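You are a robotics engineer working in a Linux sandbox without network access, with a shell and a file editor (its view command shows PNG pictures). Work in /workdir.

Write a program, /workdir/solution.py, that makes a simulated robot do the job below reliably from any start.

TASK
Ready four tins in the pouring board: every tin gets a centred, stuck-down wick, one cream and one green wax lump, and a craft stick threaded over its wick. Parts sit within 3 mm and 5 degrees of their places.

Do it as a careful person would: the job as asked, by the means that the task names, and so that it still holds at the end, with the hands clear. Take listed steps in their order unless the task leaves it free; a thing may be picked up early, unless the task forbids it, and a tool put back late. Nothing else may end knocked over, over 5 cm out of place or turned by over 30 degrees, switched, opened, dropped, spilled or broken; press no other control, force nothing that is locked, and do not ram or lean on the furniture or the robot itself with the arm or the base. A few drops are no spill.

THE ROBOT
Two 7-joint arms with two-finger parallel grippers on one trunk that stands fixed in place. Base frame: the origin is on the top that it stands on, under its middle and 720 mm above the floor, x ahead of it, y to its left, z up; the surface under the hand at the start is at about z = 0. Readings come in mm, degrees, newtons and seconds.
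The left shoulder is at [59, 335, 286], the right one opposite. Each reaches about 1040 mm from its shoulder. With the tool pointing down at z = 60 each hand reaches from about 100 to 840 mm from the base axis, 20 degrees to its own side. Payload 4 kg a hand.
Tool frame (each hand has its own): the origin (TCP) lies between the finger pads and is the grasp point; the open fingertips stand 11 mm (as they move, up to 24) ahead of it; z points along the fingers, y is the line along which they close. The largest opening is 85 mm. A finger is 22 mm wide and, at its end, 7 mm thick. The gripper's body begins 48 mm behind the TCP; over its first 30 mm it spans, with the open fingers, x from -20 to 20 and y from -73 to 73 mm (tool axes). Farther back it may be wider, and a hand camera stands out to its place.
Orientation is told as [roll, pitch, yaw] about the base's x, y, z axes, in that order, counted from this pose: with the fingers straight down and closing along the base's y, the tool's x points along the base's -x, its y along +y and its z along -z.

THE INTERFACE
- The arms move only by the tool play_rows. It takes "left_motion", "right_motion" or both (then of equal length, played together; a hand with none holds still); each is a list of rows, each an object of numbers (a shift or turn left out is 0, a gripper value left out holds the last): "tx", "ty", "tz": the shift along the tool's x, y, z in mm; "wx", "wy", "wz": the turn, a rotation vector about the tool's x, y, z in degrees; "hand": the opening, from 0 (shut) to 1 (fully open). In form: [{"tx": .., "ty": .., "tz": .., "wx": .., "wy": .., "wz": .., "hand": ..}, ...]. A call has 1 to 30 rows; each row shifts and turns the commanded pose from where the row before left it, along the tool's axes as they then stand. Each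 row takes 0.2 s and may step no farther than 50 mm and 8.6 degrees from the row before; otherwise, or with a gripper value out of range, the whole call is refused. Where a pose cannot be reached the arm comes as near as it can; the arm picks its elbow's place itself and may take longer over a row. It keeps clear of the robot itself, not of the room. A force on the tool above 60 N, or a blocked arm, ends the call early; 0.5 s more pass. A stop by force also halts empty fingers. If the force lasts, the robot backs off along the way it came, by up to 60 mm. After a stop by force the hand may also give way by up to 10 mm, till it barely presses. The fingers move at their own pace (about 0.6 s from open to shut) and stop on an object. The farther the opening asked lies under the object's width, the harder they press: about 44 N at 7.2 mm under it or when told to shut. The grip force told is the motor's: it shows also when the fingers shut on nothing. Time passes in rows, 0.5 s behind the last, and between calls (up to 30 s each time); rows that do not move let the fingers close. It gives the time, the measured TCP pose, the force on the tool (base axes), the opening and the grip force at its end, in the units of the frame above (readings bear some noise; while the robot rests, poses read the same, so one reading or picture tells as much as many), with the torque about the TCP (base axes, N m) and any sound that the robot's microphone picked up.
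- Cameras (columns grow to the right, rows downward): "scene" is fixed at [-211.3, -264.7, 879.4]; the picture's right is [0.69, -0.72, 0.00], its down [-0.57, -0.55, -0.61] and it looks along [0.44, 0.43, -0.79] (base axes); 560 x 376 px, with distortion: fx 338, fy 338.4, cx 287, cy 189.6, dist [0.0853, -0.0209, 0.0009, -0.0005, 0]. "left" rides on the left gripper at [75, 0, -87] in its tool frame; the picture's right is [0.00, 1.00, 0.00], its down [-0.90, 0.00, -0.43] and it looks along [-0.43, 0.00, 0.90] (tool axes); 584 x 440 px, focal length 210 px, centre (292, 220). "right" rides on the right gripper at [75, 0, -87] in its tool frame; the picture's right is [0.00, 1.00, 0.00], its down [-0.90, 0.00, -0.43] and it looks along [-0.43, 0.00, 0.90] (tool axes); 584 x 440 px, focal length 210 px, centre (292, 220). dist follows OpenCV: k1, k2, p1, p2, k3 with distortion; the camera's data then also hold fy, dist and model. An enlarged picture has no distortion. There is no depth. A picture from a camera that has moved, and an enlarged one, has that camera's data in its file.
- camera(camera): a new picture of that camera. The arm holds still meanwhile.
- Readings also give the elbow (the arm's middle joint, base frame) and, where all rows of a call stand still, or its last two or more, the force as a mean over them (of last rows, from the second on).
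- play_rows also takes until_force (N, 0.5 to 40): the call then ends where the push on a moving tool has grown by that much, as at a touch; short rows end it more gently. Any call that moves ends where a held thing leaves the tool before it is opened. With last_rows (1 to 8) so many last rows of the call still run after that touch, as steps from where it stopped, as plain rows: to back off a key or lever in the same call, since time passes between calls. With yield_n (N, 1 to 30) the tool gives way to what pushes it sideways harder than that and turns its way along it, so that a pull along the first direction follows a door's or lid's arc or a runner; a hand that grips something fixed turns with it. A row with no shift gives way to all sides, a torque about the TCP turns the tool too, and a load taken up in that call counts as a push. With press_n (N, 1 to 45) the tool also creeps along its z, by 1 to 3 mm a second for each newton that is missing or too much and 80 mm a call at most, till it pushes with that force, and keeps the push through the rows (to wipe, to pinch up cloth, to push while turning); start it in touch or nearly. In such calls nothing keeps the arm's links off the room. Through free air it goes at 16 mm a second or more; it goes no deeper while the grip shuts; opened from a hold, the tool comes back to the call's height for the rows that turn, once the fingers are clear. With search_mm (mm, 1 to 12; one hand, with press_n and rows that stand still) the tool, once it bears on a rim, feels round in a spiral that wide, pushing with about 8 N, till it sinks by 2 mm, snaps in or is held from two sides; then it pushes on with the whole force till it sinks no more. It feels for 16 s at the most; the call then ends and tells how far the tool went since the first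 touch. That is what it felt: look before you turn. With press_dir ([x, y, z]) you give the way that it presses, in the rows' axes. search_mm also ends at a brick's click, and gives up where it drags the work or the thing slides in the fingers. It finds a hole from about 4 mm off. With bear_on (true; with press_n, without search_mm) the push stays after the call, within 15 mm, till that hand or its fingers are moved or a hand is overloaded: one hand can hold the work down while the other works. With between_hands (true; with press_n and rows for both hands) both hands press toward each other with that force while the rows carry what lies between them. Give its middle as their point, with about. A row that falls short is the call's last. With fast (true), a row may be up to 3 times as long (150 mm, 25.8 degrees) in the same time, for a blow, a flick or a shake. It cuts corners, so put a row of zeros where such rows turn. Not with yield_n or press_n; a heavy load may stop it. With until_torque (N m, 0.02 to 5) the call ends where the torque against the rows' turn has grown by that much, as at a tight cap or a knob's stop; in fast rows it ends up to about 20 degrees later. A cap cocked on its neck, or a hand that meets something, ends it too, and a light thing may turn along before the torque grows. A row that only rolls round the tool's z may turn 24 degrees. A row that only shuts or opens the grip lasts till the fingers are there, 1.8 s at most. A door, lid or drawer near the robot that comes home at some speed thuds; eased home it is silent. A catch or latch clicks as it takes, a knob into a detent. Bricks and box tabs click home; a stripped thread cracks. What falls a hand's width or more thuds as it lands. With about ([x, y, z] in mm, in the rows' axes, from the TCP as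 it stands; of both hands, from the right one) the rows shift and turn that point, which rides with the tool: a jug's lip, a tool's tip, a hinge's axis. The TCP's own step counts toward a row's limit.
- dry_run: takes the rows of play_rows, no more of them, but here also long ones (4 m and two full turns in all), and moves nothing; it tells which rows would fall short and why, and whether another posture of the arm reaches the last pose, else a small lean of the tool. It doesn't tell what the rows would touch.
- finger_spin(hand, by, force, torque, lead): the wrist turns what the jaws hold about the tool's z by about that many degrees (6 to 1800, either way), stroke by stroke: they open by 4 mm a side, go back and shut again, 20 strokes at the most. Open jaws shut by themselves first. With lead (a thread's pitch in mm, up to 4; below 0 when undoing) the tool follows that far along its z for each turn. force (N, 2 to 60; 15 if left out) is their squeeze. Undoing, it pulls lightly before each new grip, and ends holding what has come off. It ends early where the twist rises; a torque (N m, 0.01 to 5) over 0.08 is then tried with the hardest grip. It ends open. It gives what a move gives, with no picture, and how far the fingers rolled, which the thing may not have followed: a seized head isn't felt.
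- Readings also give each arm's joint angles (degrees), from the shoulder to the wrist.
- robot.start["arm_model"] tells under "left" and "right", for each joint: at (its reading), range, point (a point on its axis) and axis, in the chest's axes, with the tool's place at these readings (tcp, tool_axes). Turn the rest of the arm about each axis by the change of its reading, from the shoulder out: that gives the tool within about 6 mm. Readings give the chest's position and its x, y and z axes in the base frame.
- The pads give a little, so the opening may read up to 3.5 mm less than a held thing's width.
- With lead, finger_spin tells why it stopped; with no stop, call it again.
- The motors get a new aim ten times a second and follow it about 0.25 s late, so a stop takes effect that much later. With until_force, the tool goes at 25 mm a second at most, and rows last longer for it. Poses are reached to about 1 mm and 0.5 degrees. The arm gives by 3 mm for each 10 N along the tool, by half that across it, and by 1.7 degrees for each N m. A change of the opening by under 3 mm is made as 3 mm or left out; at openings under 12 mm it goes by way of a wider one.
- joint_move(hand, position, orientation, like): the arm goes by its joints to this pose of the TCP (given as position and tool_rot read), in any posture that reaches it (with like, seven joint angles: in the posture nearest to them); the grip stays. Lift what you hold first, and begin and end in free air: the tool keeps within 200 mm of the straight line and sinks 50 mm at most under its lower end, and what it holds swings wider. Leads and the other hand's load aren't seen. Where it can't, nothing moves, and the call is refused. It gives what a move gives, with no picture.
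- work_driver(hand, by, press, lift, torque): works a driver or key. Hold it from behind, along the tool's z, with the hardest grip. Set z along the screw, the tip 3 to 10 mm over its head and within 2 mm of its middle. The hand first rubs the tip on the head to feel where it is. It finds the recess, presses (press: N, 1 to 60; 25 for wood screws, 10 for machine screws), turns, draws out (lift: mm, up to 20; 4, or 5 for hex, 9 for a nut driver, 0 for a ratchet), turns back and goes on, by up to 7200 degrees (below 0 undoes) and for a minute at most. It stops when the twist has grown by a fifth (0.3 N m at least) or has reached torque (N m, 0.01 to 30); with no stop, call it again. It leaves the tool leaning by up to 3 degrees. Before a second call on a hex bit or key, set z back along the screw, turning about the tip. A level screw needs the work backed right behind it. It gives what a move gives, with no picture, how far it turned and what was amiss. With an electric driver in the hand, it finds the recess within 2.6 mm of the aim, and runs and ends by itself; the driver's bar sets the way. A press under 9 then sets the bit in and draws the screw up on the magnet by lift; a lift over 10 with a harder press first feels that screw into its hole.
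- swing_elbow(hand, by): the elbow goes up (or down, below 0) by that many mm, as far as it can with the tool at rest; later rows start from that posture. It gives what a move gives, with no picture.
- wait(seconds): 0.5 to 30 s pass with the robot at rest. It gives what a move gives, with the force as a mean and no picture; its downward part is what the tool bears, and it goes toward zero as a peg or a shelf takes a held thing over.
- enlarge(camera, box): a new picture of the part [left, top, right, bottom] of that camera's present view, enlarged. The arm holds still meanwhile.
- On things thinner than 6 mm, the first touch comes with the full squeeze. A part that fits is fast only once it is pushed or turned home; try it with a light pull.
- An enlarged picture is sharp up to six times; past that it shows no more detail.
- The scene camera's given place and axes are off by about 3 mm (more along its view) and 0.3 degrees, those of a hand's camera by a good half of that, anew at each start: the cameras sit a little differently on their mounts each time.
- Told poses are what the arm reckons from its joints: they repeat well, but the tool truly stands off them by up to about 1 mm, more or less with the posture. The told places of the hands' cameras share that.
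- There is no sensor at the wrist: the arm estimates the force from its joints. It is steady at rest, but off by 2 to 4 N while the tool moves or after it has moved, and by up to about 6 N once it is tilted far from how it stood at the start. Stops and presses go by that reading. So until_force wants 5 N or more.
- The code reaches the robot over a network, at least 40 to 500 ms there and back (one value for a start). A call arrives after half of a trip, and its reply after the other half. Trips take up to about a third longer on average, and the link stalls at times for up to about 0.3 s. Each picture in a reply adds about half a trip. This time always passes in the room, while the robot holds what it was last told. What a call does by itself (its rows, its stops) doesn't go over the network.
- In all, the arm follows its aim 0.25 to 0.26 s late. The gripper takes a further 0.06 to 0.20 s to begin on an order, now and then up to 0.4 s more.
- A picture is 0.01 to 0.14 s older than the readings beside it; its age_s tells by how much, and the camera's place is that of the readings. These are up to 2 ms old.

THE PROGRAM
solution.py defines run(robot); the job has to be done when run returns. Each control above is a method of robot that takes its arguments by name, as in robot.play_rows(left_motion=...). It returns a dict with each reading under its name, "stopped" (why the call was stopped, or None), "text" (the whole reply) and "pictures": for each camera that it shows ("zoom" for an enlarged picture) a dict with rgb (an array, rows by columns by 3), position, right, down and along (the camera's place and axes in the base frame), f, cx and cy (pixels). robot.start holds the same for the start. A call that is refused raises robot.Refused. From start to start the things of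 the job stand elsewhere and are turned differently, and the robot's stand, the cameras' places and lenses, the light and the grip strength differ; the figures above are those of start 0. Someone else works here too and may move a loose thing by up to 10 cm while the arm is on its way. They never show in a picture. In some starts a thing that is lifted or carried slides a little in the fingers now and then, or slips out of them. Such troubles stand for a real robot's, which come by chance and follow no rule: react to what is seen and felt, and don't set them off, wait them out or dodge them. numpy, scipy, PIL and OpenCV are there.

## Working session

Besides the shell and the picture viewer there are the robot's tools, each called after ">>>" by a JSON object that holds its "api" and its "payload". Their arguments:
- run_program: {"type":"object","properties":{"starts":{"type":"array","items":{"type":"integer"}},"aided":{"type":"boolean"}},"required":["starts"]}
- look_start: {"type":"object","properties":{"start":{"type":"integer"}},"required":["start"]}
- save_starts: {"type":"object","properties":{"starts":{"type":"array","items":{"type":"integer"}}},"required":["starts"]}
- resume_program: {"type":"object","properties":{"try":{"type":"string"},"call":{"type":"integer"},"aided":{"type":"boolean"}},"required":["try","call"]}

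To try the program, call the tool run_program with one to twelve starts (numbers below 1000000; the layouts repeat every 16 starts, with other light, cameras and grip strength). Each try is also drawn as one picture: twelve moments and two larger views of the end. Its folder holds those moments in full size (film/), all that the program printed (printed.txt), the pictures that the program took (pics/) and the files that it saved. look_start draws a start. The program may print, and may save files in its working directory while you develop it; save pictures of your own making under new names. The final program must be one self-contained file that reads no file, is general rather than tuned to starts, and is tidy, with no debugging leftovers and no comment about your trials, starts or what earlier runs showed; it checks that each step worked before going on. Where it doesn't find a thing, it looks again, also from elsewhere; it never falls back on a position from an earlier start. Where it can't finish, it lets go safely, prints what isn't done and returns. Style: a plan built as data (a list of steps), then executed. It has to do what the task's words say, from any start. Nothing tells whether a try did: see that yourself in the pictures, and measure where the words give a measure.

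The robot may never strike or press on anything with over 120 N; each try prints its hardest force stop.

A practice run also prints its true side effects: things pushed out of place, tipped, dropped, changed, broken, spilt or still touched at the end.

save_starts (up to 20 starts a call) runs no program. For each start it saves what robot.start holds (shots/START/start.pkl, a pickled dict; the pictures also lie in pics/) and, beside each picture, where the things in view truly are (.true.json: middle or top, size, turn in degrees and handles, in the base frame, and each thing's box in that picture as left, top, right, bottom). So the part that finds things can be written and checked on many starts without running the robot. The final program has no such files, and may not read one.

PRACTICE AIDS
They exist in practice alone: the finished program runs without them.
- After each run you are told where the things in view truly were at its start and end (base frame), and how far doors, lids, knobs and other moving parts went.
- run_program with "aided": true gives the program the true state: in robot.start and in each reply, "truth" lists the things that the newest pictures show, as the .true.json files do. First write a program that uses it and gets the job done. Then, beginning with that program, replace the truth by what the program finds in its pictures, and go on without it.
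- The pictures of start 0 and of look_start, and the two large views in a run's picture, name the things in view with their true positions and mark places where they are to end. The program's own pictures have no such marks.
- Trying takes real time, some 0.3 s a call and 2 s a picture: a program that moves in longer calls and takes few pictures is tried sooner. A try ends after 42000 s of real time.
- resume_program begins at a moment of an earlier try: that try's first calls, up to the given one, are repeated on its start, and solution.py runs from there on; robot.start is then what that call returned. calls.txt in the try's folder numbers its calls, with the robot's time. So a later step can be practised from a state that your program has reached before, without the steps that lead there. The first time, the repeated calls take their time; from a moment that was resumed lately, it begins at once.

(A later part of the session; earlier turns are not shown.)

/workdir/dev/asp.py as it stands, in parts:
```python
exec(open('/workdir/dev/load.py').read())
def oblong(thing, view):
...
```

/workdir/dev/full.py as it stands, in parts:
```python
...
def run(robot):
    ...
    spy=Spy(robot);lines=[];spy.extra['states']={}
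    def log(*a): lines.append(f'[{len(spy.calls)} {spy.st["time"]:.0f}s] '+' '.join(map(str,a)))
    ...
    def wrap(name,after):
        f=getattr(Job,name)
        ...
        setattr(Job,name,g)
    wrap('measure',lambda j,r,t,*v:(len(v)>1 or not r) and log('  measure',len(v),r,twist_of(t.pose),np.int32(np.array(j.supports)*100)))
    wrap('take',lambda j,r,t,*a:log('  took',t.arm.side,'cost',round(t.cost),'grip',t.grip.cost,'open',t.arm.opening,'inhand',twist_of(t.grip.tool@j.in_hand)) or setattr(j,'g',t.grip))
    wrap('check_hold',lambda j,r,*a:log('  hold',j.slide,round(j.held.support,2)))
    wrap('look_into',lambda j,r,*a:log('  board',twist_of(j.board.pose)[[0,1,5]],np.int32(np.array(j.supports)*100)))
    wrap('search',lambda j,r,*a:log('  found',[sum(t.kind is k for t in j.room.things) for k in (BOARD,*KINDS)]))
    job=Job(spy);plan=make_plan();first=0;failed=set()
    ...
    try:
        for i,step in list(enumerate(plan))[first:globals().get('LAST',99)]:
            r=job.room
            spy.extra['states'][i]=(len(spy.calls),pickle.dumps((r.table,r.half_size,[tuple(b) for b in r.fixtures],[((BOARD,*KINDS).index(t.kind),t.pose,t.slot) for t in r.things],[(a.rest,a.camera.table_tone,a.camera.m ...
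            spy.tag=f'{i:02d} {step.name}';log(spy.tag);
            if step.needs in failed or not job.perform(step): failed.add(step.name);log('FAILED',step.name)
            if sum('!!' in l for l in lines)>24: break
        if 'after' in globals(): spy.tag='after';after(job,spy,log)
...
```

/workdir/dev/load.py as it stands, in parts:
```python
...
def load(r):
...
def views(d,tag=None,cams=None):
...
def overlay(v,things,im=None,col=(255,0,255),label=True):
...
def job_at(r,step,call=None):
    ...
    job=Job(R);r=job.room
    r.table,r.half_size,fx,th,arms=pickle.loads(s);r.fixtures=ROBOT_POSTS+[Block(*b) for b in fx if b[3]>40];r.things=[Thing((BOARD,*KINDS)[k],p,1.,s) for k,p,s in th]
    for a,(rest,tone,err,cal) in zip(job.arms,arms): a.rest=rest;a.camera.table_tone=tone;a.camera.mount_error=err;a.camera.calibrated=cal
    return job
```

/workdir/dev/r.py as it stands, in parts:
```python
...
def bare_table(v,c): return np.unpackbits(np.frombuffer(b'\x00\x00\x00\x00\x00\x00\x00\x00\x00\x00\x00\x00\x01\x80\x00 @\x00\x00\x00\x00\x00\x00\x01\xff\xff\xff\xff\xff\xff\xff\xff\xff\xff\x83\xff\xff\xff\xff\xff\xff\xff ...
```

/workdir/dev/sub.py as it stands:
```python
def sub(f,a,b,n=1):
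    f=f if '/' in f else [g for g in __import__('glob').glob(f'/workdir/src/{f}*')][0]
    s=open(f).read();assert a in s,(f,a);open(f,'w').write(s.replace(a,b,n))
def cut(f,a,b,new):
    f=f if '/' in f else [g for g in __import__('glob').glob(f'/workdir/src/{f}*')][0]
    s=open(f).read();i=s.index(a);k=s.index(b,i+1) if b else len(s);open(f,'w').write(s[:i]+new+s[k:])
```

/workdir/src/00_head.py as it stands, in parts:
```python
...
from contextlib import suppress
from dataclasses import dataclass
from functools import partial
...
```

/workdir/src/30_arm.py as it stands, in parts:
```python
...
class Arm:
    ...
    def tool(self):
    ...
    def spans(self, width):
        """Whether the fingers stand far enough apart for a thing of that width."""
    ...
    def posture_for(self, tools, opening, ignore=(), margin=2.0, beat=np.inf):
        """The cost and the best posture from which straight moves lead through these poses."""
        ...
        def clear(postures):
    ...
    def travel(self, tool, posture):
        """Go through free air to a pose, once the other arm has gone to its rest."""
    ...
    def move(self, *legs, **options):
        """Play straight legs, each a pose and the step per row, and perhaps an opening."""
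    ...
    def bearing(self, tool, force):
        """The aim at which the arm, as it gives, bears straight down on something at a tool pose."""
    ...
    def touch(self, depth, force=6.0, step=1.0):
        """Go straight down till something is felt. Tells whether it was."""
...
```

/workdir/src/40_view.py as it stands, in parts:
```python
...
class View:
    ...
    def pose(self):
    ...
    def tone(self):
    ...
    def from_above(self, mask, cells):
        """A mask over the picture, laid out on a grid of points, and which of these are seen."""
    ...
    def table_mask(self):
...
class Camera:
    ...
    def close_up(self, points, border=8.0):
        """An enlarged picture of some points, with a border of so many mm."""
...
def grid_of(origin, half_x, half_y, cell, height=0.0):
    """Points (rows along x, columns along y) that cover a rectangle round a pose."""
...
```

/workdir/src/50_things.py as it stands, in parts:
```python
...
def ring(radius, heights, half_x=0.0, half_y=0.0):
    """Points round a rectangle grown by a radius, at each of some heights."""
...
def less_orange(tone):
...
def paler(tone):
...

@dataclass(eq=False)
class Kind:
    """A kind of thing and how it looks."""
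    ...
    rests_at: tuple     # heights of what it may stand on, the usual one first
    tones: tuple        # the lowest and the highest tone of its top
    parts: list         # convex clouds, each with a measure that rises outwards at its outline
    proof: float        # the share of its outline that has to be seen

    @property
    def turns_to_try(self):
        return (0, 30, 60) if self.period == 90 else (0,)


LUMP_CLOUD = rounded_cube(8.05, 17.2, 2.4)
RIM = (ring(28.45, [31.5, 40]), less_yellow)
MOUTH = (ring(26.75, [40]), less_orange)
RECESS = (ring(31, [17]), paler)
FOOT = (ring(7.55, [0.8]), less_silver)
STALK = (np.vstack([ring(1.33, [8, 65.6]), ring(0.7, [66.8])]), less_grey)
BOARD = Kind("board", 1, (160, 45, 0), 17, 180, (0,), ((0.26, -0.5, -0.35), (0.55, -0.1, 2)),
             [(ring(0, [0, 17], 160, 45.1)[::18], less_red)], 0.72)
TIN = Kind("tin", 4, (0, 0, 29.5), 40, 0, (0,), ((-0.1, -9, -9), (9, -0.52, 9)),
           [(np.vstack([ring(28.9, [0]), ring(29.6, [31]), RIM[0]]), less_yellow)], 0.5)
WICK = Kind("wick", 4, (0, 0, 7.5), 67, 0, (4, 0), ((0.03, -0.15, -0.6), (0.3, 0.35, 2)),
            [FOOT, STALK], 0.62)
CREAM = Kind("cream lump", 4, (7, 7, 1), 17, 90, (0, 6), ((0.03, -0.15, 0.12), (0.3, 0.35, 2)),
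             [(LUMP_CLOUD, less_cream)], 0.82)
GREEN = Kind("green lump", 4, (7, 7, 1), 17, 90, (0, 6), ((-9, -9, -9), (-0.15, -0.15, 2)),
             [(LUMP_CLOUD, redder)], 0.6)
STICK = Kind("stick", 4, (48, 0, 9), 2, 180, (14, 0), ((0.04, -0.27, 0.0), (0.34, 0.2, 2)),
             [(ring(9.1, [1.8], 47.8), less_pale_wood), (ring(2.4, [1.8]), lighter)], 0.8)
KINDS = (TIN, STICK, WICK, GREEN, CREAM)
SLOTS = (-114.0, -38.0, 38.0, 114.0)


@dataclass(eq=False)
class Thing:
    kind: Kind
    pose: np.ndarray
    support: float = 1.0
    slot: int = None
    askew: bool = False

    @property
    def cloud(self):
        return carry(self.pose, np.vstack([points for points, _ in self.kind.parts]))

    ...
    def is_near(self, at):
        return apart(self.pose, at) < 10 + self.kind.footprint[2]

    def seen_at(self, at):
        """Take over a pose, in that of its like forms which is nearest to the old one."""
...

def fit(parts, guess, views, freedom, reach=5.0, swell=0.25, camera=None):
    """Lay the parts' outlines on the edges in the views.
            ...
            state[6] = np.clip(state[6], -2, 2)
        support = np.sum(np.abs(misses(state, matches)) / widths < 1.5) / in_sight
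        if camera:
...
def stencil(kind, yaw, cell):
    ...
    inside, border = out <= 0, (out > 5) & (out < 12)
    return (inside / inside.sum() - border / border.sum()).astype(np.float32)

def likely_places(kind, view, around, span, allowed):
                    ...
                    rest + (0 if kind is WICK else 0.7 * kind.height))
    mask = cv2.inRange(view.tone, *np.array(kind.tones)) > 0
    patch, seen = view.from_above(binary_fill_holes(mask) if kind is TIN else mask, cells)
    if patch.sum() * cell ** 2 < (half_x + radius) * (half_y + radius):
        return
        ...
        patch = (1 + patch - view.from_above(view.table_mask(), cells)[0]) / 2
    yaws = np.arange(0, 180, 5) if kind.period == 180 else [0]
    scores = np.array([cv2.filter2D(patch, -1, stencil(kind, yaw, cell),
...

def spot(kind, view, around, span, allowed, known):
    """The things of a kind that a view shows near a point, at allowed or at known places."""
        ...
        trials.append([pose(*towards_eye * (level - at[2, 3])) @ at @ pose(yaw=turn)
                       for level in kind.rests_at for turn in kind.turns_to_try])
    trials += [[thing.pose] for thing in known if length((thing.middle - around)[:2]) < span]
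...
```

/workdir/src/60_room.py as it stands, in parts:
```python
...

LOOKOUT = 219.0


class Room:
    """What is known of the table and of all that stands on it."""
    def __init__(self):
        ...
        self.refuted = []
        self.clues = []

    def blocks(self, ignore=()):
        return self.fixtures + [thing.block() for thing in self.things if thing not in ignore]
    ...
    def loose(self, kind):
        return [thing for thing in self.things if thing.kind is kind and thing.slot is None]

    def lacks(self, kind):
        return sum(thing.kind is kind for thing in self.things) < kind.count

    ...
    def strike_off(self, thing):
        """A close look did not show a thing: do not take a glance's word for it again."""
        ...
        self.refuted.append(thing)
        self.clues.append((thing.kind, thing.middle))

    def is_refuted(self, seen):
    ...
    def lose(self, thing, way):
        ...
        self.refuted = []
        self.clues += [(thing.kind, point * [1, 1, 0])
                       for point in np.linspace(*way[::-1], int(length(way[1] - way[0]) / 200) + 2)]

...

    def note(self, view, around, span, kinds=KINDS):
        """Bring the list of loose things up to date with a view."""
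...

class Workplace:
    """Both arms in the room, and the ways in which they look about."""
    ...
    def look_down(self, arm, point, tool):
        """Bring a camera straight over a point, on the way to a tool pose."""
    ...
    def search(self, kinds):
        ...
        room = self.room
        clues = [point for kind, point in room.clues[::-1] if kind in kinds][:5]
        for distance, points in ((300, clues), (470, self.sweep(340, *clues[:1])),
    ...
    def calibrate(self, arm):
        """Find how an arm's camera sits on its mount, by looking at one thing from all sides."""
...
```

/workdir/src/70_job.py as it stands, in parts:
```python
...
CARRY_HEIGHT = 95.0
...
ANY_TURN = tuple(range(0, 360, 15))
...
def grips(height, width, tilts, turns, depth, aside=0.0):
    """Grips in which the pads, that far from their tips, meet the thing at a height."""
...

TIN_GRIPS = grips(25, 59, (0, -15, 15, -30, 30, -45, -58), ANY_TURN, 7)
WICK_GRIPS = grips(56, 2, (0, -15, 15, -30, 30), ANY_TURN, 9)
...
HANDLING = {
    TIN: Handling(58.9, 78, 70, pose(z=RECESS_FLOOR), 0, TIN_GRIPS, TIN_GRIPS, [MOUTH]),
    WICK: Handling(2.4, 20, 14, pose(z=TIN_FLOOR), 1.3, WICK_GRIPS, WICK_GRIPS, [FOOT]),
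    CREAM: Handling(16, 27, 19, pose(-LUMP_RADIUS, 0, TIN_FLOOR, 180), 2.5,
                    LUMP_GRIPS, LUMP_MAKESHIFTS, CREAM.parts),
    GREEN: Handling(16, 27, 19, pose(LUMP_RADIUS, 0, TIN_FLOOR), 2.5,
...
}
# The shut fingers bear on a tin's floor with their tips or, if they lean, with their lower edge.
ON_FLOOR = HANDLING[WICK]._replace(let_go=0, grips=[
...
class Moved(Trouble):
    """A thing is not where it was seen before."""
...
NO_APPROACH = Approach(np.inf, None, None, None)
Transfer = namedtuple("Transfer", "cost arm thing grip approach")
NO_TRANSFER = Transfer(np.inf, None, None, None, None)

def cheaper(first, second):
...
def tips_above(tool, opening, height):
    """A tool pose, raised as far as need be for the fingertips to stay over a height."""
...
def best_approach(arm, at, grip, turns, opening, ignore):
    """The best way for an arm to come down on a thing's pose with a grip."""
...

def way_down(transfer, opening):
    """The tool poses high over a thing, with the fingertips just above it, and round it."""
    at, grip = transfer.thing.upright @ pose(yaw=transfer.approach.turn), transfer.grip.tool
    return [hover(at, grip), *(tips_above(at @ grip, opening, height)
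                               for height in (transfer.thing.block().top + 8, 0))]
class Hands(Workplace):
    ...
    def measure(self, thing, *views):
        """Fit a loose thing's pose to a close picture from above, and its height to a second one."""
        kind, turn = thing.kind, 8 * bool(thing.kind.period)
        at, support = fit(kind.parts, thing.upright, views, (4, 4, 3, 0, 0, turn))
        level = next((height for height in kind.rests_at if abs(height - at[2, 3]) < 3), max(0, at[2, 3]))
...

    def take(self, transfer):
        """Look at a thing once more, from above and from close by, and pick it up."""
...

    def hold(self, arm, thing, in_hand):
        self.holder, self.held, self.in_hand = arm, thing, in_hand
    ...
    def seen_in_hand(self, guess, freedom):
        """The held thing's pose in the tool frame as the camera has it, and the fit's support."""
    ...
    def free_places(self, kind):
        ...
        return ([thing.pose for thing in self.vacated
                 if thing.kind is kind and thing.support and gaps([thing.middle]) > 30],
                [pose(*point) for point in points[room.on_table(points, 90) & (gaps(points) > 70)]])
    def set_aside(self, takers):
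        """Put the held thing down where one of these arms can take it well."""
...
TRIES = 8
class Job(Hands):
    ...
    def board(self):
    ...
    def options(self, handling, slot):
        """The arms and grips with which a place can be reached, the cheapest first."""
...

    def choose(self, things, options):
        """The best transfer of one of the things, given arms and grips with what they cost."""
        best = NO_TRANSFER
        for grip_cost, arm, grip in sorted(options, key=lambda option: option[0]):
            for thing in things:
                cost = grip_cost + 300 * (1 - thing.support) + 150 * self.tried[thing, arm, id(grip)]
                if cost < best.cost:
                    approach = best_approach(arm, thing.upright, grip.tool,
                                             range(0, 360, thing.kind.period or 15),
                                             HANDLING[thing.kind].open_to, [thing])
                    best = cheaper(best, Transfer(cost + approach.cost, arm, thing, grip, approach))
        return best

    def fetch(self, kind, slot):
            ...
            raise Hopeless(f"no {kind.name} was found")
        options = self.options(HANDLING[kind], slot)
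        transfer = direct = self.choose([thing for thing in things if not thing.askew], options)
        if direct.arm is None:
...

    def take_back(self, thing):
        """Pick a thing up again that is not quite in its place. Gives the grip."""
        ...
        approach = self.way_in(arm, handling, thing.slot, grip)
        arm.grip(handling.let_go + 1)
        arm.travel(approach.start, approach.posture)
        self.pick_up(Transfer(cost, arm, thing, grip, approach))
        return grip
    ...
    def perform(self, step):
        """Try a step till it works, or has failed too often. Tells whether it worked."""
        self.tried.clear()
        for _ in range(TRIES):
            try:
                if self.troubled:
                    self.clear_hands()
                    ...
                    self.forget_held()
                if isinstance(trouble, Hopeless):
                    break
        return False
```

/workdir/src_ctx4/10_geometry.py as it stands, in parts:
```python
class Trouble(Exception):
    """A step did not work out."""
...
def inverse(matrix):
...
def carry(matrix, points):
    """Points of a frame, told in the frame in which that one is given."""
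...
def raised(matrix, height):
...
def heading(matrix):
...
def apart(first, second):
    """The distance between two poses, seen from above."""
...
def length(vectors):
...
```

View /workdir/pics/m.png

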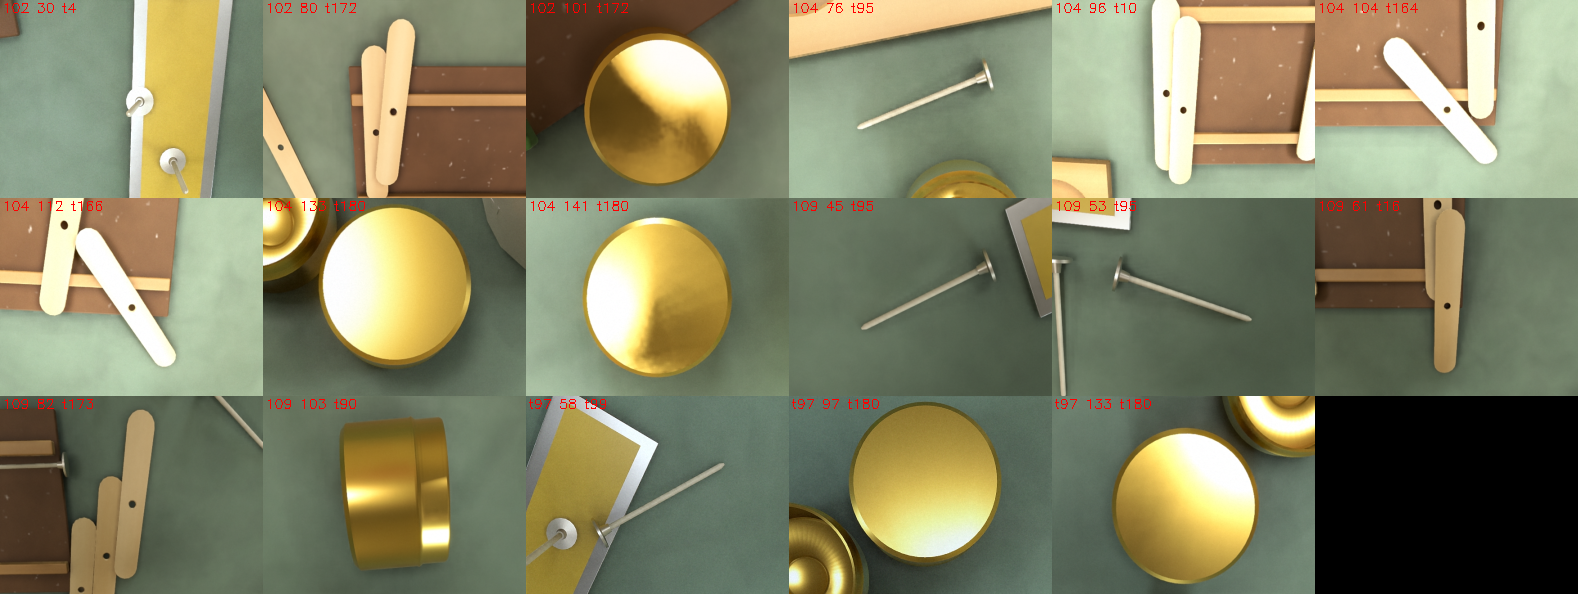

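```bash
cd /workdir && cp -r src src_ctx5 && cat > /tmp/e.py <<'E'
exec(open('dev/sub.py').read())
sub('00','from dataclasses import dataclass','from dataclasses import dataclass, replace')
# ---- things
sub('50','''    proof: float        # the share of its outline that has to be seen

    @property
    def turns_to_try(self):
        return (0, 30, 60) if self.period == 90 else (0,)
''','''    proof: float        # the share of its outline that has to be seen
    righted: tuple = ()  # if it has toppled: the form that it had before, and that form's frame

    @property
    def turns_to_try(self):
        return {90: (0, 30, 60), 360: (0, 180)}.get(self.period, (0,))

    def toppled(self, old_frame, footprint, height, period, parts=None):
        """The form in which it lies when its top has tipped over towards x."""
        return replace(self, footprint=footprint, height=height, period=period, rests_at=(0, 5),
                       parts=[(carry(old_frame, cloud), edge) for cloud, edge in parts or self.parts],
                       righted=(self, old_frame))
''')
sub('50','''KINDS = (TIN, STICK, WICK, GREEN, CREAM)
''','''KINDS = (TIN, STICK, WICK, GREEN, CREAM)
LYING_TIN = TIN.toppled(pose(-20, 0, 29.5, pitch=90), (12, 21.5, 8), 59, 360)
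UPTURNED_TIN = LYING_TIN.toppled(pose(-29.5, 0, 20, pitch=90), TIN.footprint, 40, 0)
LYING_WICK = WICK.toppled(pose(-33.4, 0, 7.5, pitch=95.4), (31, 0, 2), 8, 360,
                          [(ring(7.5, [0, 1]), less_silver), STALK])
LYING_LUMPS = [kind.toppled(pose(-8.6, 0, 8.05, pitch=90), kind.footprint, 16, 180) for kind in (GREEN, CREAM)]
FORMS = (*KINDS, LYING_TIN, UPTURNED_TIN, LYING_WICK, *LYING_LUMPS)
''')
sub('50','''    askew: bool = False

''','''    askew: bool = False
    hemmed_in: bool = False

''')
sub('50','''        return apart(self.pose, at) < 10 + self.kind.footprint[2]
''','''        *halves, radius = self.kind.footprint
        return apart(self.pose, at) < 9 + radius + min(halves) / 2
''')
sub('50','swell=0.25, camera=None):','swell=0.25, camera=None, slack=1.5):')
sub('50','/ widths < 1.5) / in_sight','/ widths < slack) / in_sight')
sub('50','binary_fill_holes(mask) if kind is TIN else mask','binary_fill_holes(mask) if kind.name == TIN.name else mask')
sub('50','if kind.period == 180 else [0]','if kind.period >= 180 else [0]')
sub('50','''def spot(kind, view, around, span, allowed, known):''','''def identify(thing, views):
    """Tell which way up a thing lies, by the form that fits close views most snugly."""
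    def trial(form, yaw):
        at, support = fit(form.parts, thing.upright @ pose(yaw=yaw), views,
                          (4, 4, 3, 0, 0, 15 * bool(form.period)), slack=0.3 + form.height / 60)
        return support + 0.1 * (form is thing.kind and yaw == 0), form, at

    trials = [trial(form, yaw) for form in FORMS if form.name == thing.kind.name
              for yaw in range(0, form.period or 1, 90 if thing.kind.period else 30)]
    thing.trials = [round(100 * t[0]) for t in trials]  #dev
    support, form, at = max(trials, key=lambda result: result[0])
    if support > 0.55 and (form is not thing.kind or form.period > 90):
        thing.kind, thing.pose = form, at


def spot(kind, view, around, span, allowed, known, levels=()):''')
sub('50','for level in kind.rests_at for turn in kind.turns_to_try])','for level in dict.fromkeys(kind.rests_at + levels) for turn in kind.turns_to_try])')
# ---- room
sub('60','''        self.clues = []
''','''        self.clues = []
        self.fallen = set()
''')
sub('60','''if thing.kind is kind and thing.slot is None]''','''if thing.kind.name == kind.name and thing.slot is None]''')
sub('60','sum(thing.kind is kind for thing in self.things) < kind.count','sum(thing.kind.name == kind.name for thing in self.things) < kind.count')
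sub('60','self.clues.append((thing.kind, thing.middle))','self.clues.append((thing.kind.name, thing.middle))')
sub('60','''        self.clues += [(thing.kind, point * [1, 1, 0])''','''        self.fallen.add(thing.kind.name)
        self.clues += [(thing.kind.name, point * [1, 1, 0])''')
sub('60','np.linspace(*way[::-1], int','np.linspace(*way, int')
sub('60','''[point for kind, point in room.clues[::-1] if kind in kinds][:5]''','''[point for name, point in room.clues[::-1] if name in [kind.name for kind in kinds]][:5]''')
cut('60','    def note(self, view, around, span, kinds=KINDS):','class Workplace:','''    def note(self, view, around, span):
        """Bring the list of loose things up to date with a view."""
        shown = [thing for thing in self.things if thing.slot is not None or thing.kind is BOARD]
        for kind in [*KINDS, *(form for form in (LYING_TIN, LYING_WICK) if form.name in self.fallen)]:
            fronts = [thing for thing in shown if thing.kind in (TIN, STICK, WICK)]
            known = [thing for thing in self.loose(kind) if thing.kind is kind]
            for seen in spot(kind, view, around, span, partial(self.in_the_open, view, fronts=fronts), known,
                             LEVELS if kind.name in self.fallen else ()):
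                same = [thing for thing in self.loose(kind) if thing.is_near(seen.pose)]
                if same and same[0] in known and not same[0].askew and not kind.righted:
                    same[0].seen_at(seen.pose)
                if not same and not self.is_refuted(seen):
                    self.things.append(seen)
                shown += same[:1] or [seen]
        mask = view.table_mask()
        for thing in [thing for thing in self.things if thing not in shown and thing.kind is not LYING_WICK]:
            if view.from_above(mask, grid_of(thing.pose, 6, 6, 3, thing.pose[2, 3]))[0].mean() > 0.8:
                self.things.remove(thing)


''')
sub('60','LOOKOUT = 219.0\n','LOOKOUT = 219.0\nLEVELS = (0, 5, 17)  # what a thing may fall on: the table, a mat or plate, the board\n')
# ---- job
sub('70','''TIN_GRIPS = ''','''def righting_grips(corner_height, width, aside):
    """Leaning grips in which a toppled thing can be given a quarter turn."""
    return [grip._replace(tool=pose(aside, yaw=yaw) @ grip.tool, cost=250 + 5 * abs(abs(tilt) - 45))
            for yaw, tilt in ((180, -45), (180, -57), (0, 45), (0, 33))
            for grip in grips(corner_height + 11 * np.sin(np.radians(abs(tilt))), width, [tilt], ANY_TURN, 0)]


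TIN_GRIPS = ''')
sub('70','''# The shut fingers bear on a tin's floor''','''for form, *hold in ((LYING_TIN, 13, 59, -10), (UPTURNED_TIN, 6, 59, -8), (LYING_WICK, -2.5, 2, -8),
                    *((lump, 1.5, 16, 1.5) for lump in LYING_LUMPS)):
    HANDLING[form] = HANDLING[form.righted[0]]._replace(grips=[], makeshifts=righting_grips(*hold))
# The shut fingers bear on a tin's floor''')
sub('70','''Transfer = namedtuple("Transfer", "cost arm thing grip approach")
NO_TRANSFER = Transfer(np.inf, None, None, None, None)''','''Transfer = namedtuple("Transfer", "cost arm thing grip opening approach")
NO_TRANSFER = Transfer(np.inf, None, None, None, None, None)''')
sub('70','def way_down(transfer, opening):','def way_down(transfer):')
sub('70','*(tips_above(at @ grip, opening, height)','*(tips_above(at @ grip, transfer.opening, height)')
sub('70','''        kind, turn = thing.kind, 8 * bool(thing.kind.period)
''','''        if not thing.askew and thing.kind.name in {GREEN.name, CREAM.name, *self.room.fallen}:
            identify(thing, views)
        kind, turn = thing.kind, 8 * bool(thing.kind.period)
''')
cut('70','    def take(self, transfer):','    def hold(self','''    def close_in(self, transfer):
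        """Look at a thing once more, from above and from close by. Gives a view of all round it."""
        _, arm, thing, _, opening, approach = transfer
        name, planned = thing.kind.name, replace(thing)

        def confirm():
            turn = heading(inverse(planned.pose) @ thing.pose)
            if (apart(planned.pose, thing.pose) > 15 or abs(turn) > 50 or thing.askew > planned.askew
                    or thing.kind is not planned.kind):
                raise Moved(f"the {name} does not lie as it was seen")
            if arm.posture_for(way_down(transfer), opening, [thing], 0.5)[1] is None:
                raise Moved(f"something stands too near the {name}")

        arm.grip(opening)
        self.look_down(arm, thing.middle, approach.start)
        around = arm.camera.take()
        self.room.note(around, thing.middle, 150)
        above = arm.camera.close_up(thing.cloud)
        if thing not in self.room.things or not self.measure(thing, above):
            self.room.strike_off(thing)
            raise Moved(f"the {name} is not where it was seen")
        confirm()
        arm.travel(approach.start, approach.posture)
        arm.move(*[(tool, 25) for tool in way_down(transfer)[:2]])
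        if not self.measure(thing, above, arm.camera.close_up(thing.cloud)):
            raise Moved(f"the {name} does not lie as it was seen")
        confirm()
        return around

    def pick_up(self, transfer):
        """Come down on a thing whose pose is known, grip it and lift it."""
        _, arm, thing, _, opening, approach = transfer
        name, handling = thing.kind.name, HANDLING[thing.kind]
        _, just_above, goal = way_down(transfer)
        arm.move((just_above, 15))
        over_table = tips_above(goal, opening, 3)
        if not arm.move((over_table, 5), until_force=9) and over_table[2, 3] > goal[2, 3] + 2:
            arm.touch(9)
        if arm.aim[2, 3] > goal[2, 3] + 4.5:
            thing.hemmed_in = thing.kind.height < 10
            raise Moved(f"the fingers met something beside the {name}")
        arm.grip(max(0, handling.width - 7.5))
        if not arm.spans(handling.width) or arm.opening > 1.4 * handling.width + 1:
            thing.hemmed_in = thing.kind.height < 10
            arm.grip(opening)
            raise Moved(f"the fingers missed the {name}")
        in_hand = inverse(arm.tool) @ thing.upright @ pose(yaw=approach.turn)
        in_hand[1, 3] = 0
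        self.room.things.remove(thing)
        form, form_frame = thing.kind.righted or (thing.kind, pose())
        self.hold(arm, Thing(form, thing.pose), in_hand @ form_frame)
        self.as_seen, _ = self.seen_in_hand(self.in_hand, (3, 3, 3, 0, 1, 1))
        arm.move((raised(arm.aim, 5), 1.3), (raised(arm.aim, CARRY_HEIGHT - thing.pose[2, 3]), 25))

    @staticmethod
    def drag_clear(transfer, around):
        """Slide a thing towards bare table, under the tips of the shut fingers."""
        arm, thing = transfer.arm, transfer.thing
        half_x, half_y, radius = thing.kind.footprint
        shift = max((pose(*offset) for offset in ring(32, [0])[::4]), key=lambda shift: bare_table(
            [around], grid_of(shift @ thing.upright, half_x + radius + 10, half_y + radius + 25, 3)).mean())
        arm.move((way_down(transfer)[1], 15))
        arm.touch(14)
        pressed = arm.bearing(arm.aim, 5)
        thing.pose, thing.hemmed_in = shift @ thing.pose, False
        arm.move((pressed, 2), (shift @ pressed, 4), (raised(shift @ pressed, 40), 8))

''')
sub('70','''    def choose(self, things, options):
        """The best transfer of one of the things, given arms and grips with what they cost."""
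        best = NO_TRANSFER
        for grip_cost, arm, grip in sorted(options, key=lambda option: option[0]):
            for thing in things:
                cost = grip_cost + 300 * (1 - thing.support) + 150 * self.tried[thing, arm, id(grip)]
                if cost < best.cost:
                    approach = best_approach(arm, thing.upright, grip.tool,
                                             range(0, 360, thing.kind.period or 15),
                                             HANDLING[thing.kind].open_to, [thing])
                    best = cheaper(best, Transfer(cost + approach.cost, arm, thing, grip, approach))
        return best
''','''    def choose(self, choices, opening):
        """The best transfer among choices, each a cost, an arm, a grip and a thing."""
        best = NO_TRANSFER
        for cost, arm, grip, thing in sorted(choices, key=lambda choice: choice[0]):
            cost += (300 * (1 - thing.support) + 0.5 * apart(thing.pose, self.board.pose)
                     + 150 * self.tried[thing, arm, grip.tool.tobytes()])
            if cost < best.cost:
                approach = best_approach(arm, thing.upright, grip.tool,
                                         range(0, 360, thing.kind.period or 15), opening, [thing])
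                best = cheaper(best, Transfer(cost + approach.cost, arm, thing, grip, opening, approach))
        return best
''')
cut('70','''        options = self.options(HANDLING[kind], slot)
        transfer = direct''','    def take_back(','''        options, opening = self.options(HANDLING[kind], slot), HANDLING[kind].open_to
        free = [thing for thing in things if not thing.hemmed_in]
        transfer = direct = self.choose([(*option, thing) for option in options for thing in free
                                         if thing.kind is kind and not thing.askew], opening)
        if transfer is NO_TRANSFER:
            transfer = self.choose([(grip.cost + 100 * arm.resting, arm, grip, thing) for arm in self.arms
                                    for thing in free for grip in HANDLING[thing.kind].makeshifts], opening)
        if transfer is NO_TRANSFER:
            transfer = self.choose([(grip.cost + 100 * arm.resting, arm, grip, thing) for arm in self.arms
                                    for thing in things if thing.kind.height < 20
                                    for grip in dragging_grips(thing.kind.height)], 0)
        if transfer is NO_TRANSFER:
            for thing in things:
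                self.room.strike_off(thing)
            raise Trouble(f"no {kind.name} can be reached")
        self.tried[transfer.thing, transfer.arm, transfer.grip.tool.tobytes()] += 1
        self.calibrate(transfer.arm)
        around = self.close_in(transfer)
        if not transfer.opening:
            self.drag_clear(transfer, around)
            raise Moved(f"the {kind.name} was drawn clear for a better grip")
        self.pick_up(transfer)
        if transfer is not direct:
            self.set_aside([arm for _, arm, _ in options])
            raise Moved(f"the {kind.name} was set down for a better grip")
        self.vacated.append(transfer.thing)
        return transfer.grip

''')
sub('70','''TIN_GRIPS = ''','''def dragging_grips(height):
    """Poses in which the shut fingers bear on a top, with their tips or with their lower edge."""
    return [grip._replace(tool=pose(yaw=yaw) @ grip.tool) for tilt in (0, -25, 25, -50) for yaw in (0, 45, 90)
            for grip in grips(height + 11 * np.sin(np.radians(abs(tilt))), 0, [tilt], (), 0, -9 * np.sign(tilt))]


TIN_GRIPS = ''')
sub('70','''        arm.grip(handling.let_go + 1)
        arm.travel(approach.start, approach.posture)
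        self.pick_up(Transfer(cost, arm, thing, grip, approach))''','''        transfer = Transfer(cost, arm, thing, grip, handling.let_go + 1, approach)
        arm.grip(transfer.opening)
        arm.travel(approach.start, approach.posture)
        self.pick_up(transfer)''')
sub('70','''        self.tried.clear()
        for _ in range(TRIES):
''','''        self.tried.clear()
        tries = 0
        while tries < TRIES:
''')
sub('70','''                if isinstance(trouble, Hopeless):
                    break
''','''                tries += {Moved: 0.5, Hopeless: TRIES}.get(type(trouble), 1)
''')
sub('70','if thing.kind is kind and thing.support and gaps','if thing.kind is kind and gaps')
E
python3 /tmp/e.py
python3 - <<'E'
s=open('/workdir/dev/full.py').read()
s=s.replace("wrap('take',","wrap('pick_up',").replace("log('  measure',len(v),r,","log('  measure',len(v),r,FORMS.index(t.kind),getattr(t,'trials',''),")
s=s.replace("(BOARD,*KINDS)[k]","(BOARD,*FORMS)[k]").replace("(BOARD,*KINDS).index","(BOARD,*FORMS).index").replace("for k in (BOARD,*KINDS)]))","for k in (BOARD,*FORMS)]))")
s=s.replace("    try:\n        for i,step","    if 'before' in globals(): plan=before(job,spy,log,plan) or plan\n    try:\n        for i,step").replace(">24: break",">globals().get('PATIENCE',30): break")
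open('/workdir/dev/full.py','w').write(s)
s=open('/workdir/dev/load.py').read().replace("(BOARD,*KINDS)[k]","(BOARD,*FORMS)[k]");open('/workdir/dev/load.py','w').write(s)
E
cat > /tmp/a.py <<'E'
exec(open('/workdir/dev/load.py').read())
import time
for r in sorted(glob.glob('/workdir/runs/037*')):
    d=load(r[14:]);j=job_at(r[14:],0)
    for t in d['extra']['drops']:
        if 'stick' in t['name'] and 'craft' in t['name'] or d['log'][t['i']+2][0]!='close': continue
        V=views(d,range(t['i']-1,t['i']+3));c=np.array(t['centre'])
        forms=(TIN,LYING_TIN) if 'tin' in t['name'] else (WICK,LYING_WICK)
        out=[];got=None
        for v in V[:3]:
            for f in forms:
                S=spot(f,v,c,200,lambda p:np.ones(len(p),bool),[],LEVELS)
                near=[s for s in S if length((s.middle-c)[:2])<20]
                out.append(f"{round(near[0].support*100) if near else '-'}/{len(S)}");got=near[0] if near and (got is None or near[0].support>got.support) else got
            out.append('|')
        if got: identify(got,V[3:])
        print(r[-3:],t['i'],t['name'][-4:],t['tilt'],*out,got and (FORMS.index(got.kind),got.trials))
E
python3 /tmp/a.py
```

```text
Traceback (most recent call last):
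  File "/tmp/a.py", line 4, in <module>
    d=load(r[14:]);j=job_at(r[14:],0)
                     ~~~~~~^^^^^^^^^^
  File "<string>", line 44, in job_at
  File "/workdir/src/70_job.py", line 301, in __init__
    super().__init__(robot)
    ~~~~~~~~~~~~~~~~^^^^^^^
  File "/workdir/src/70_job.py", line 116, in __init__
    super().__init__(robot)
    ~~~~~~~~~~~~~~~~^^^^^^^
  File "/workdir/src/60_room.py", line 104, in __init__
    left, right = self.arms = [Arm(self.link, self.room, side) for side in SHOULDERS]
                               ~~~^^^^^^^^^^^^^^^^^^^^^^^^^^^^
  File "/workdir/src/30_arm.py", line 19, in __init__
    self.rest = self.joints
                ^^^^^^^^^^^
  File "/workdir/src/30_arm.py", line 35, in joints
    return self.reading("joint angles")
           ~~~~~~~~~~~~^^^^^^^^^^^^^^^^
  File "/workdir/src/30_arm.py", line 26, in reading
    return np.array(self.link.latest[f"{self.side}_{name}"], float)
                    ~~~~~~~~~~~~~~~~^^^^^^^^^^^^^^^^^^^^^^^
KeyError: 'left_joint angles'
```

```bash
cd /workdir && sed -i 's/;j=job_at(r\[14:\],0)//' /tmp/a.py && cp /tmp/a.py dev/forms.py && python3 dev/forms.py
```

```text
102 30 wick 4 70/4 72/7 | -/1 -/5 | -/3 66/7 | (7, [28, 19, 1, 13, 12])
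102 38 wick 0 81/2 90/9 | -/0 -/5 | 82/2 90/4 | (7, [13, 53, 8, 10, 5])
102 46 wick 0 96/2 -/10 | -/0 -/8 | 96/2 -/1 | (2, [103, 6, 0, 0, 5, 4, 5, 6, 0, 1, 4, 4, 5])
102 93  tin 0 90/1 -/0 | 91/1 -/0 | 90/1 -/0 | (0, [110, 17, 16, 16, 16, 15, 16, 17, 15, 17, 21, 15, 15, 74])
102 101  tin 172 -/0 -/0 | -/0 -/0 | -/0 -/0 | None
102 114  tin 0 87/1 -/0 | 66/1 -/0 | -/0 -/0 | (0, [103, 18, 22, 19, 15, 18, 17, 18, 19, 16, 15, 17, 18, 81])
104 60 wick 0 -/3 90/10 | -/0 -/4 | -/3 86/6 | (7, [14, 58, 10, 35, 0])
104 68 wick 0 83/3 -/11 | -/0 -/4 | 88/4 -/8 | (2, [102, 6, 4, 2, 1, 6, 4, 5, 2, 2, 1, 7, 6])
104 76 wick 95 -/1 -/11 | -/0 68/4 | -/1 66/8 | (7, [8, 74, 8, 54, 6])
104 120  tin 0 87/1 -/0 | 90/1 -/0 | -/0 -/0 | (0, [109, 17, 16, 16, 25, 17, 17, 18, 17, 16, 24, 15, 16, 80])
104 133  tin 180 83/2 -/1 | -/0 -/0 | 72/2 -/0 | (0, [77, 18, 22, 23, 17, 25, 14, 17, 22, 22, 18, 17, 18, 76])
104 141  tin 180 97/2 -/0 | -/0 -/0 | 82/1 -/0 | (0, [105, 16, 17, 16, 17, 14, 16, 15, 15, 15, 18, 15, 17, 93])
109 37 wick 0 82/5 88/9 | -/2 -/4 | 80/4 70/6 | (7, [14, 55, 8, 9, 5])
109 45 wick 95 -/3 -/10 | -/0 -/9 | -/3 76/6 | (7, [9, 80, 0, 59, 0])
109 53 wick 95 -/4 -/9 | -/1 -/6 | -/1 84/5 | (7, [9, 84, 0, 59, 0])
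109 90  tin 0 91/1 -/0 | 87/1 -/0 | 84/1 -/0 | (0, [103, 17, 16, 18, 18, 14, 14, 16, 15, 19, 19, 16, 16, 84])
109 103  tin 90 -/1 81/2 | -/0 66/1 | -/1 66/1 | (5, [12, 101, 31, 85, 16, 11])
109 111  tin 0 100/1 -/1 | -/0 -/0 | 100/1 -/0 | (0, [102, 18, 19, 18, 15, 18, 14, 15, 18, 18, 15, 18, 15, 82])
t97 42 wick 0 93/1 -/11 | 93/1 -/9 | 89/1 -/3 | (2, [102, 4, 4, 3, 2, 2, 3, 3, 4, 9, 4, 2, 4])
t97 50 wick 0 88/4 -/8 | 94/3 81/6 | 93/3 -/6 | (2, [105, 2, 2, 5, 3, 2, 4, 2, 4, 6, 4, 2, 4])
t97 58 wick 99 -/4 -/11 | -/1 -/6 | -/2 87/3 | (7, [5, 82, 2, 56, 2])
t97 97  tin 180 80/2 -/0 | 68/2 -/0 | -/0 -/0 | (0, [103, 21, 18, 17, 18, 19, 24, 21, 19, 17, 18, 19, 19, 91])
t97 120  tin 0 78/3 -/0 | 78/2 -/0 | -/1 -/0 | (0, [95, 15, 18, 18, 15, 31, 17, 15, 19, 18, 18, 28, 16, 69])
t97 133  tin 180 86/2 -/0 | 87/2 -/0 | -/0 -/0 | (0, [110, 17, 16, 16, 15, 17, 18, 17, 16, 18, 16, 17, 17, 94])
```

```bash
cd /workdir && cat > /tmp/e.py <<'E'
exec(open('dev/sub.py').read())
sub('50','''@dataclass(eq=False)
class Kind:''','''def duller(tone):
    return -paler(tone)


def more_orange(tone):
    return -less_orange(tone)


def between(lowest, highest):
    return lambda tone: cv2.inRange(tone, np.array(lowest, float), np.array(highest, float)) > 0


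def golden(tone):
    return binary_fill_holes((tone[..., 0] > -0.1) & (tone[..., 1] < -0.52))


def thin_and_pale(tone):
    return (cv2.morphologyEx(paler(tone), cv2.MORPH_TOPHAT, np.ones((7, 7))) > 0.2) & (tone[..., 0] < 0.3)


@dataclass(eq=False)
class Kind:''')
sub('50','    tones: tuple        # the lowest and the highest tone of its top','    mask: object        # tells from a picture\'s tones which pixels may show it')
sub('50','((0.26, -0.5, -0.35), (0.55, -0.1, 2))','between((0.26, -0.5, -0.35), (0.55, -0.1, 2))')
sub('50','((-0.1, -9, -9), (9, -0.52, 9))','golden')
for t in ('((0.03, -0.15, -0.6), (0.3, 0.35, 2))','((0.03, -0.15, 0.12), (0.3, 0.35, 2))','((-9, -9, -9), (-0.15, -0.15, 2))','((0.04, -0.27, 0.0), (0.34, 0.2, 2))'): sub('50',t,'between'+t)
sub('50','''    mask = cv2.inRange(view.tone, *np.array(kind.tones)) > 0
    patch, seen = view.from_above(binary_fill_holes(mask) if kind.name == TIN.name else mask, cells)
''','''    patch, seen = view.from_above(kind.mask(view.tone), cells)
''')
sub('50','''    return (inside / inside.sum() - border / border.sum()).astype(np.float32)''','''    ends = border & (y < radius)
    weights = inside / inside.sum() - border / border.sum()
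    return np.float32(weights - 1.3 * ends / ends.sum() if kind is LYING_WICK else weights)''')
sub('50','[(ring(7.5, [0, 1]), less_silver), STALK]','[(ring(7.5, [0, 1]), less_silver), (STALK[0], duller)]')
E
python3 /tmp/e.py
cat > /tmp/a.py <<'E'
exec(open('/workdir/dev/load.py').read())
ims=[]
for r in sorted(glob.glob('/workdir/runs/037*')):
    d=load(r[14:])
    for t in d['extra']['drops']:
        if 'craft' in t['name'] or d['log'][t['i']+2][0]!='close': continue
        V=views(d,range(t['i'],t['i']+3));c=np.array(t['centre'])
        if 'tin' in t['name']:
            at,s=fit(TIN.parts,pose(*c[:2],c[2]-20),V[2:],(4,4,3,0,0,0));
            print(t['tilt'],round(s,2),[round(fit([(ring(rr,[40]),m)],at,V[2:],(1,1,2,0,0,0),1)[1],2) for m in (less_orange,more_orange) for rr in (26.75,26)]);continue
        out=[]
        for v in V[:2]:
            R=Room();R.half_size=(2000,2000);R.fallen={'wick'};R.note(v,c,250)
            S=[s for s in R.things if s.kind is LYING_WICK]
            out.append([('*' if length((s.middle-c)[:2])<12 else '')+str(round(s.support*100)) for s in S])
            if S or t['tilt']>80: ims.append(cv2.resize(overlay(v,S),None,fx=.6,fy=.6,interpolation=cv2.INTER_AREA))
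        print(r[-3:],t['i'],t['tilt'],*out)
ims=ims[:12]
while len(ims)%4: ims.append(ims[0]*0)
cv2.imwrite('/workdir/pics/m.png',np.vstack([np.hstack(ims[i:i+4]) for i in range(0,len(ims),4)])[...,::-1])
E
python3 /tmp/a.py | sed 's/np.float64//g'
```

```text
102 30 4 [] []
102 38 0 [] []
102 46 0 [] ['75']
0 1.0 [(0.7), (0.7), (0.32), (0.35)]
172 0.82 [(0.5), (0.5), (0.68), (0.67)]
0 0.95 [(0.82), (0.82), (0.35), (0.36)]
104 60 0 [] []
104 68 0 [] []
104 76 95 [] ['*86']
0 1.0 [(0.78), (0.79), (0.48), (0.3)]
180 0.8 [(0.06), (0.06), (0.9), (0.9)]
180 0.95 [(0.18), (0.1), (0.69), (0.69)]
109 37 0 [] []
109 45 95 [] ['*88', '76']
109 53 95 ['91'] ['*82', '90', '81', '74']
0 0.96 [(0.77), (0.77), (0.4), (0.4)]
90 0.16 [(0.03), (0.04), (0.04), (0.03)]
0 1.0 [(0.65), (0.56), (0.34), (0.36)]
t97 42 0 [] []
t97 50 0 ['90'] []
t97 58 99 [] ['*91']
180 0.97 [(0.45), (0.06), (0.92), (0.92)]
0 0.92 [(0.95), (0.95), (0.22), (0.27)]
180 1.0 [(0.14), (0.14), (0.74), (0.74)]
```

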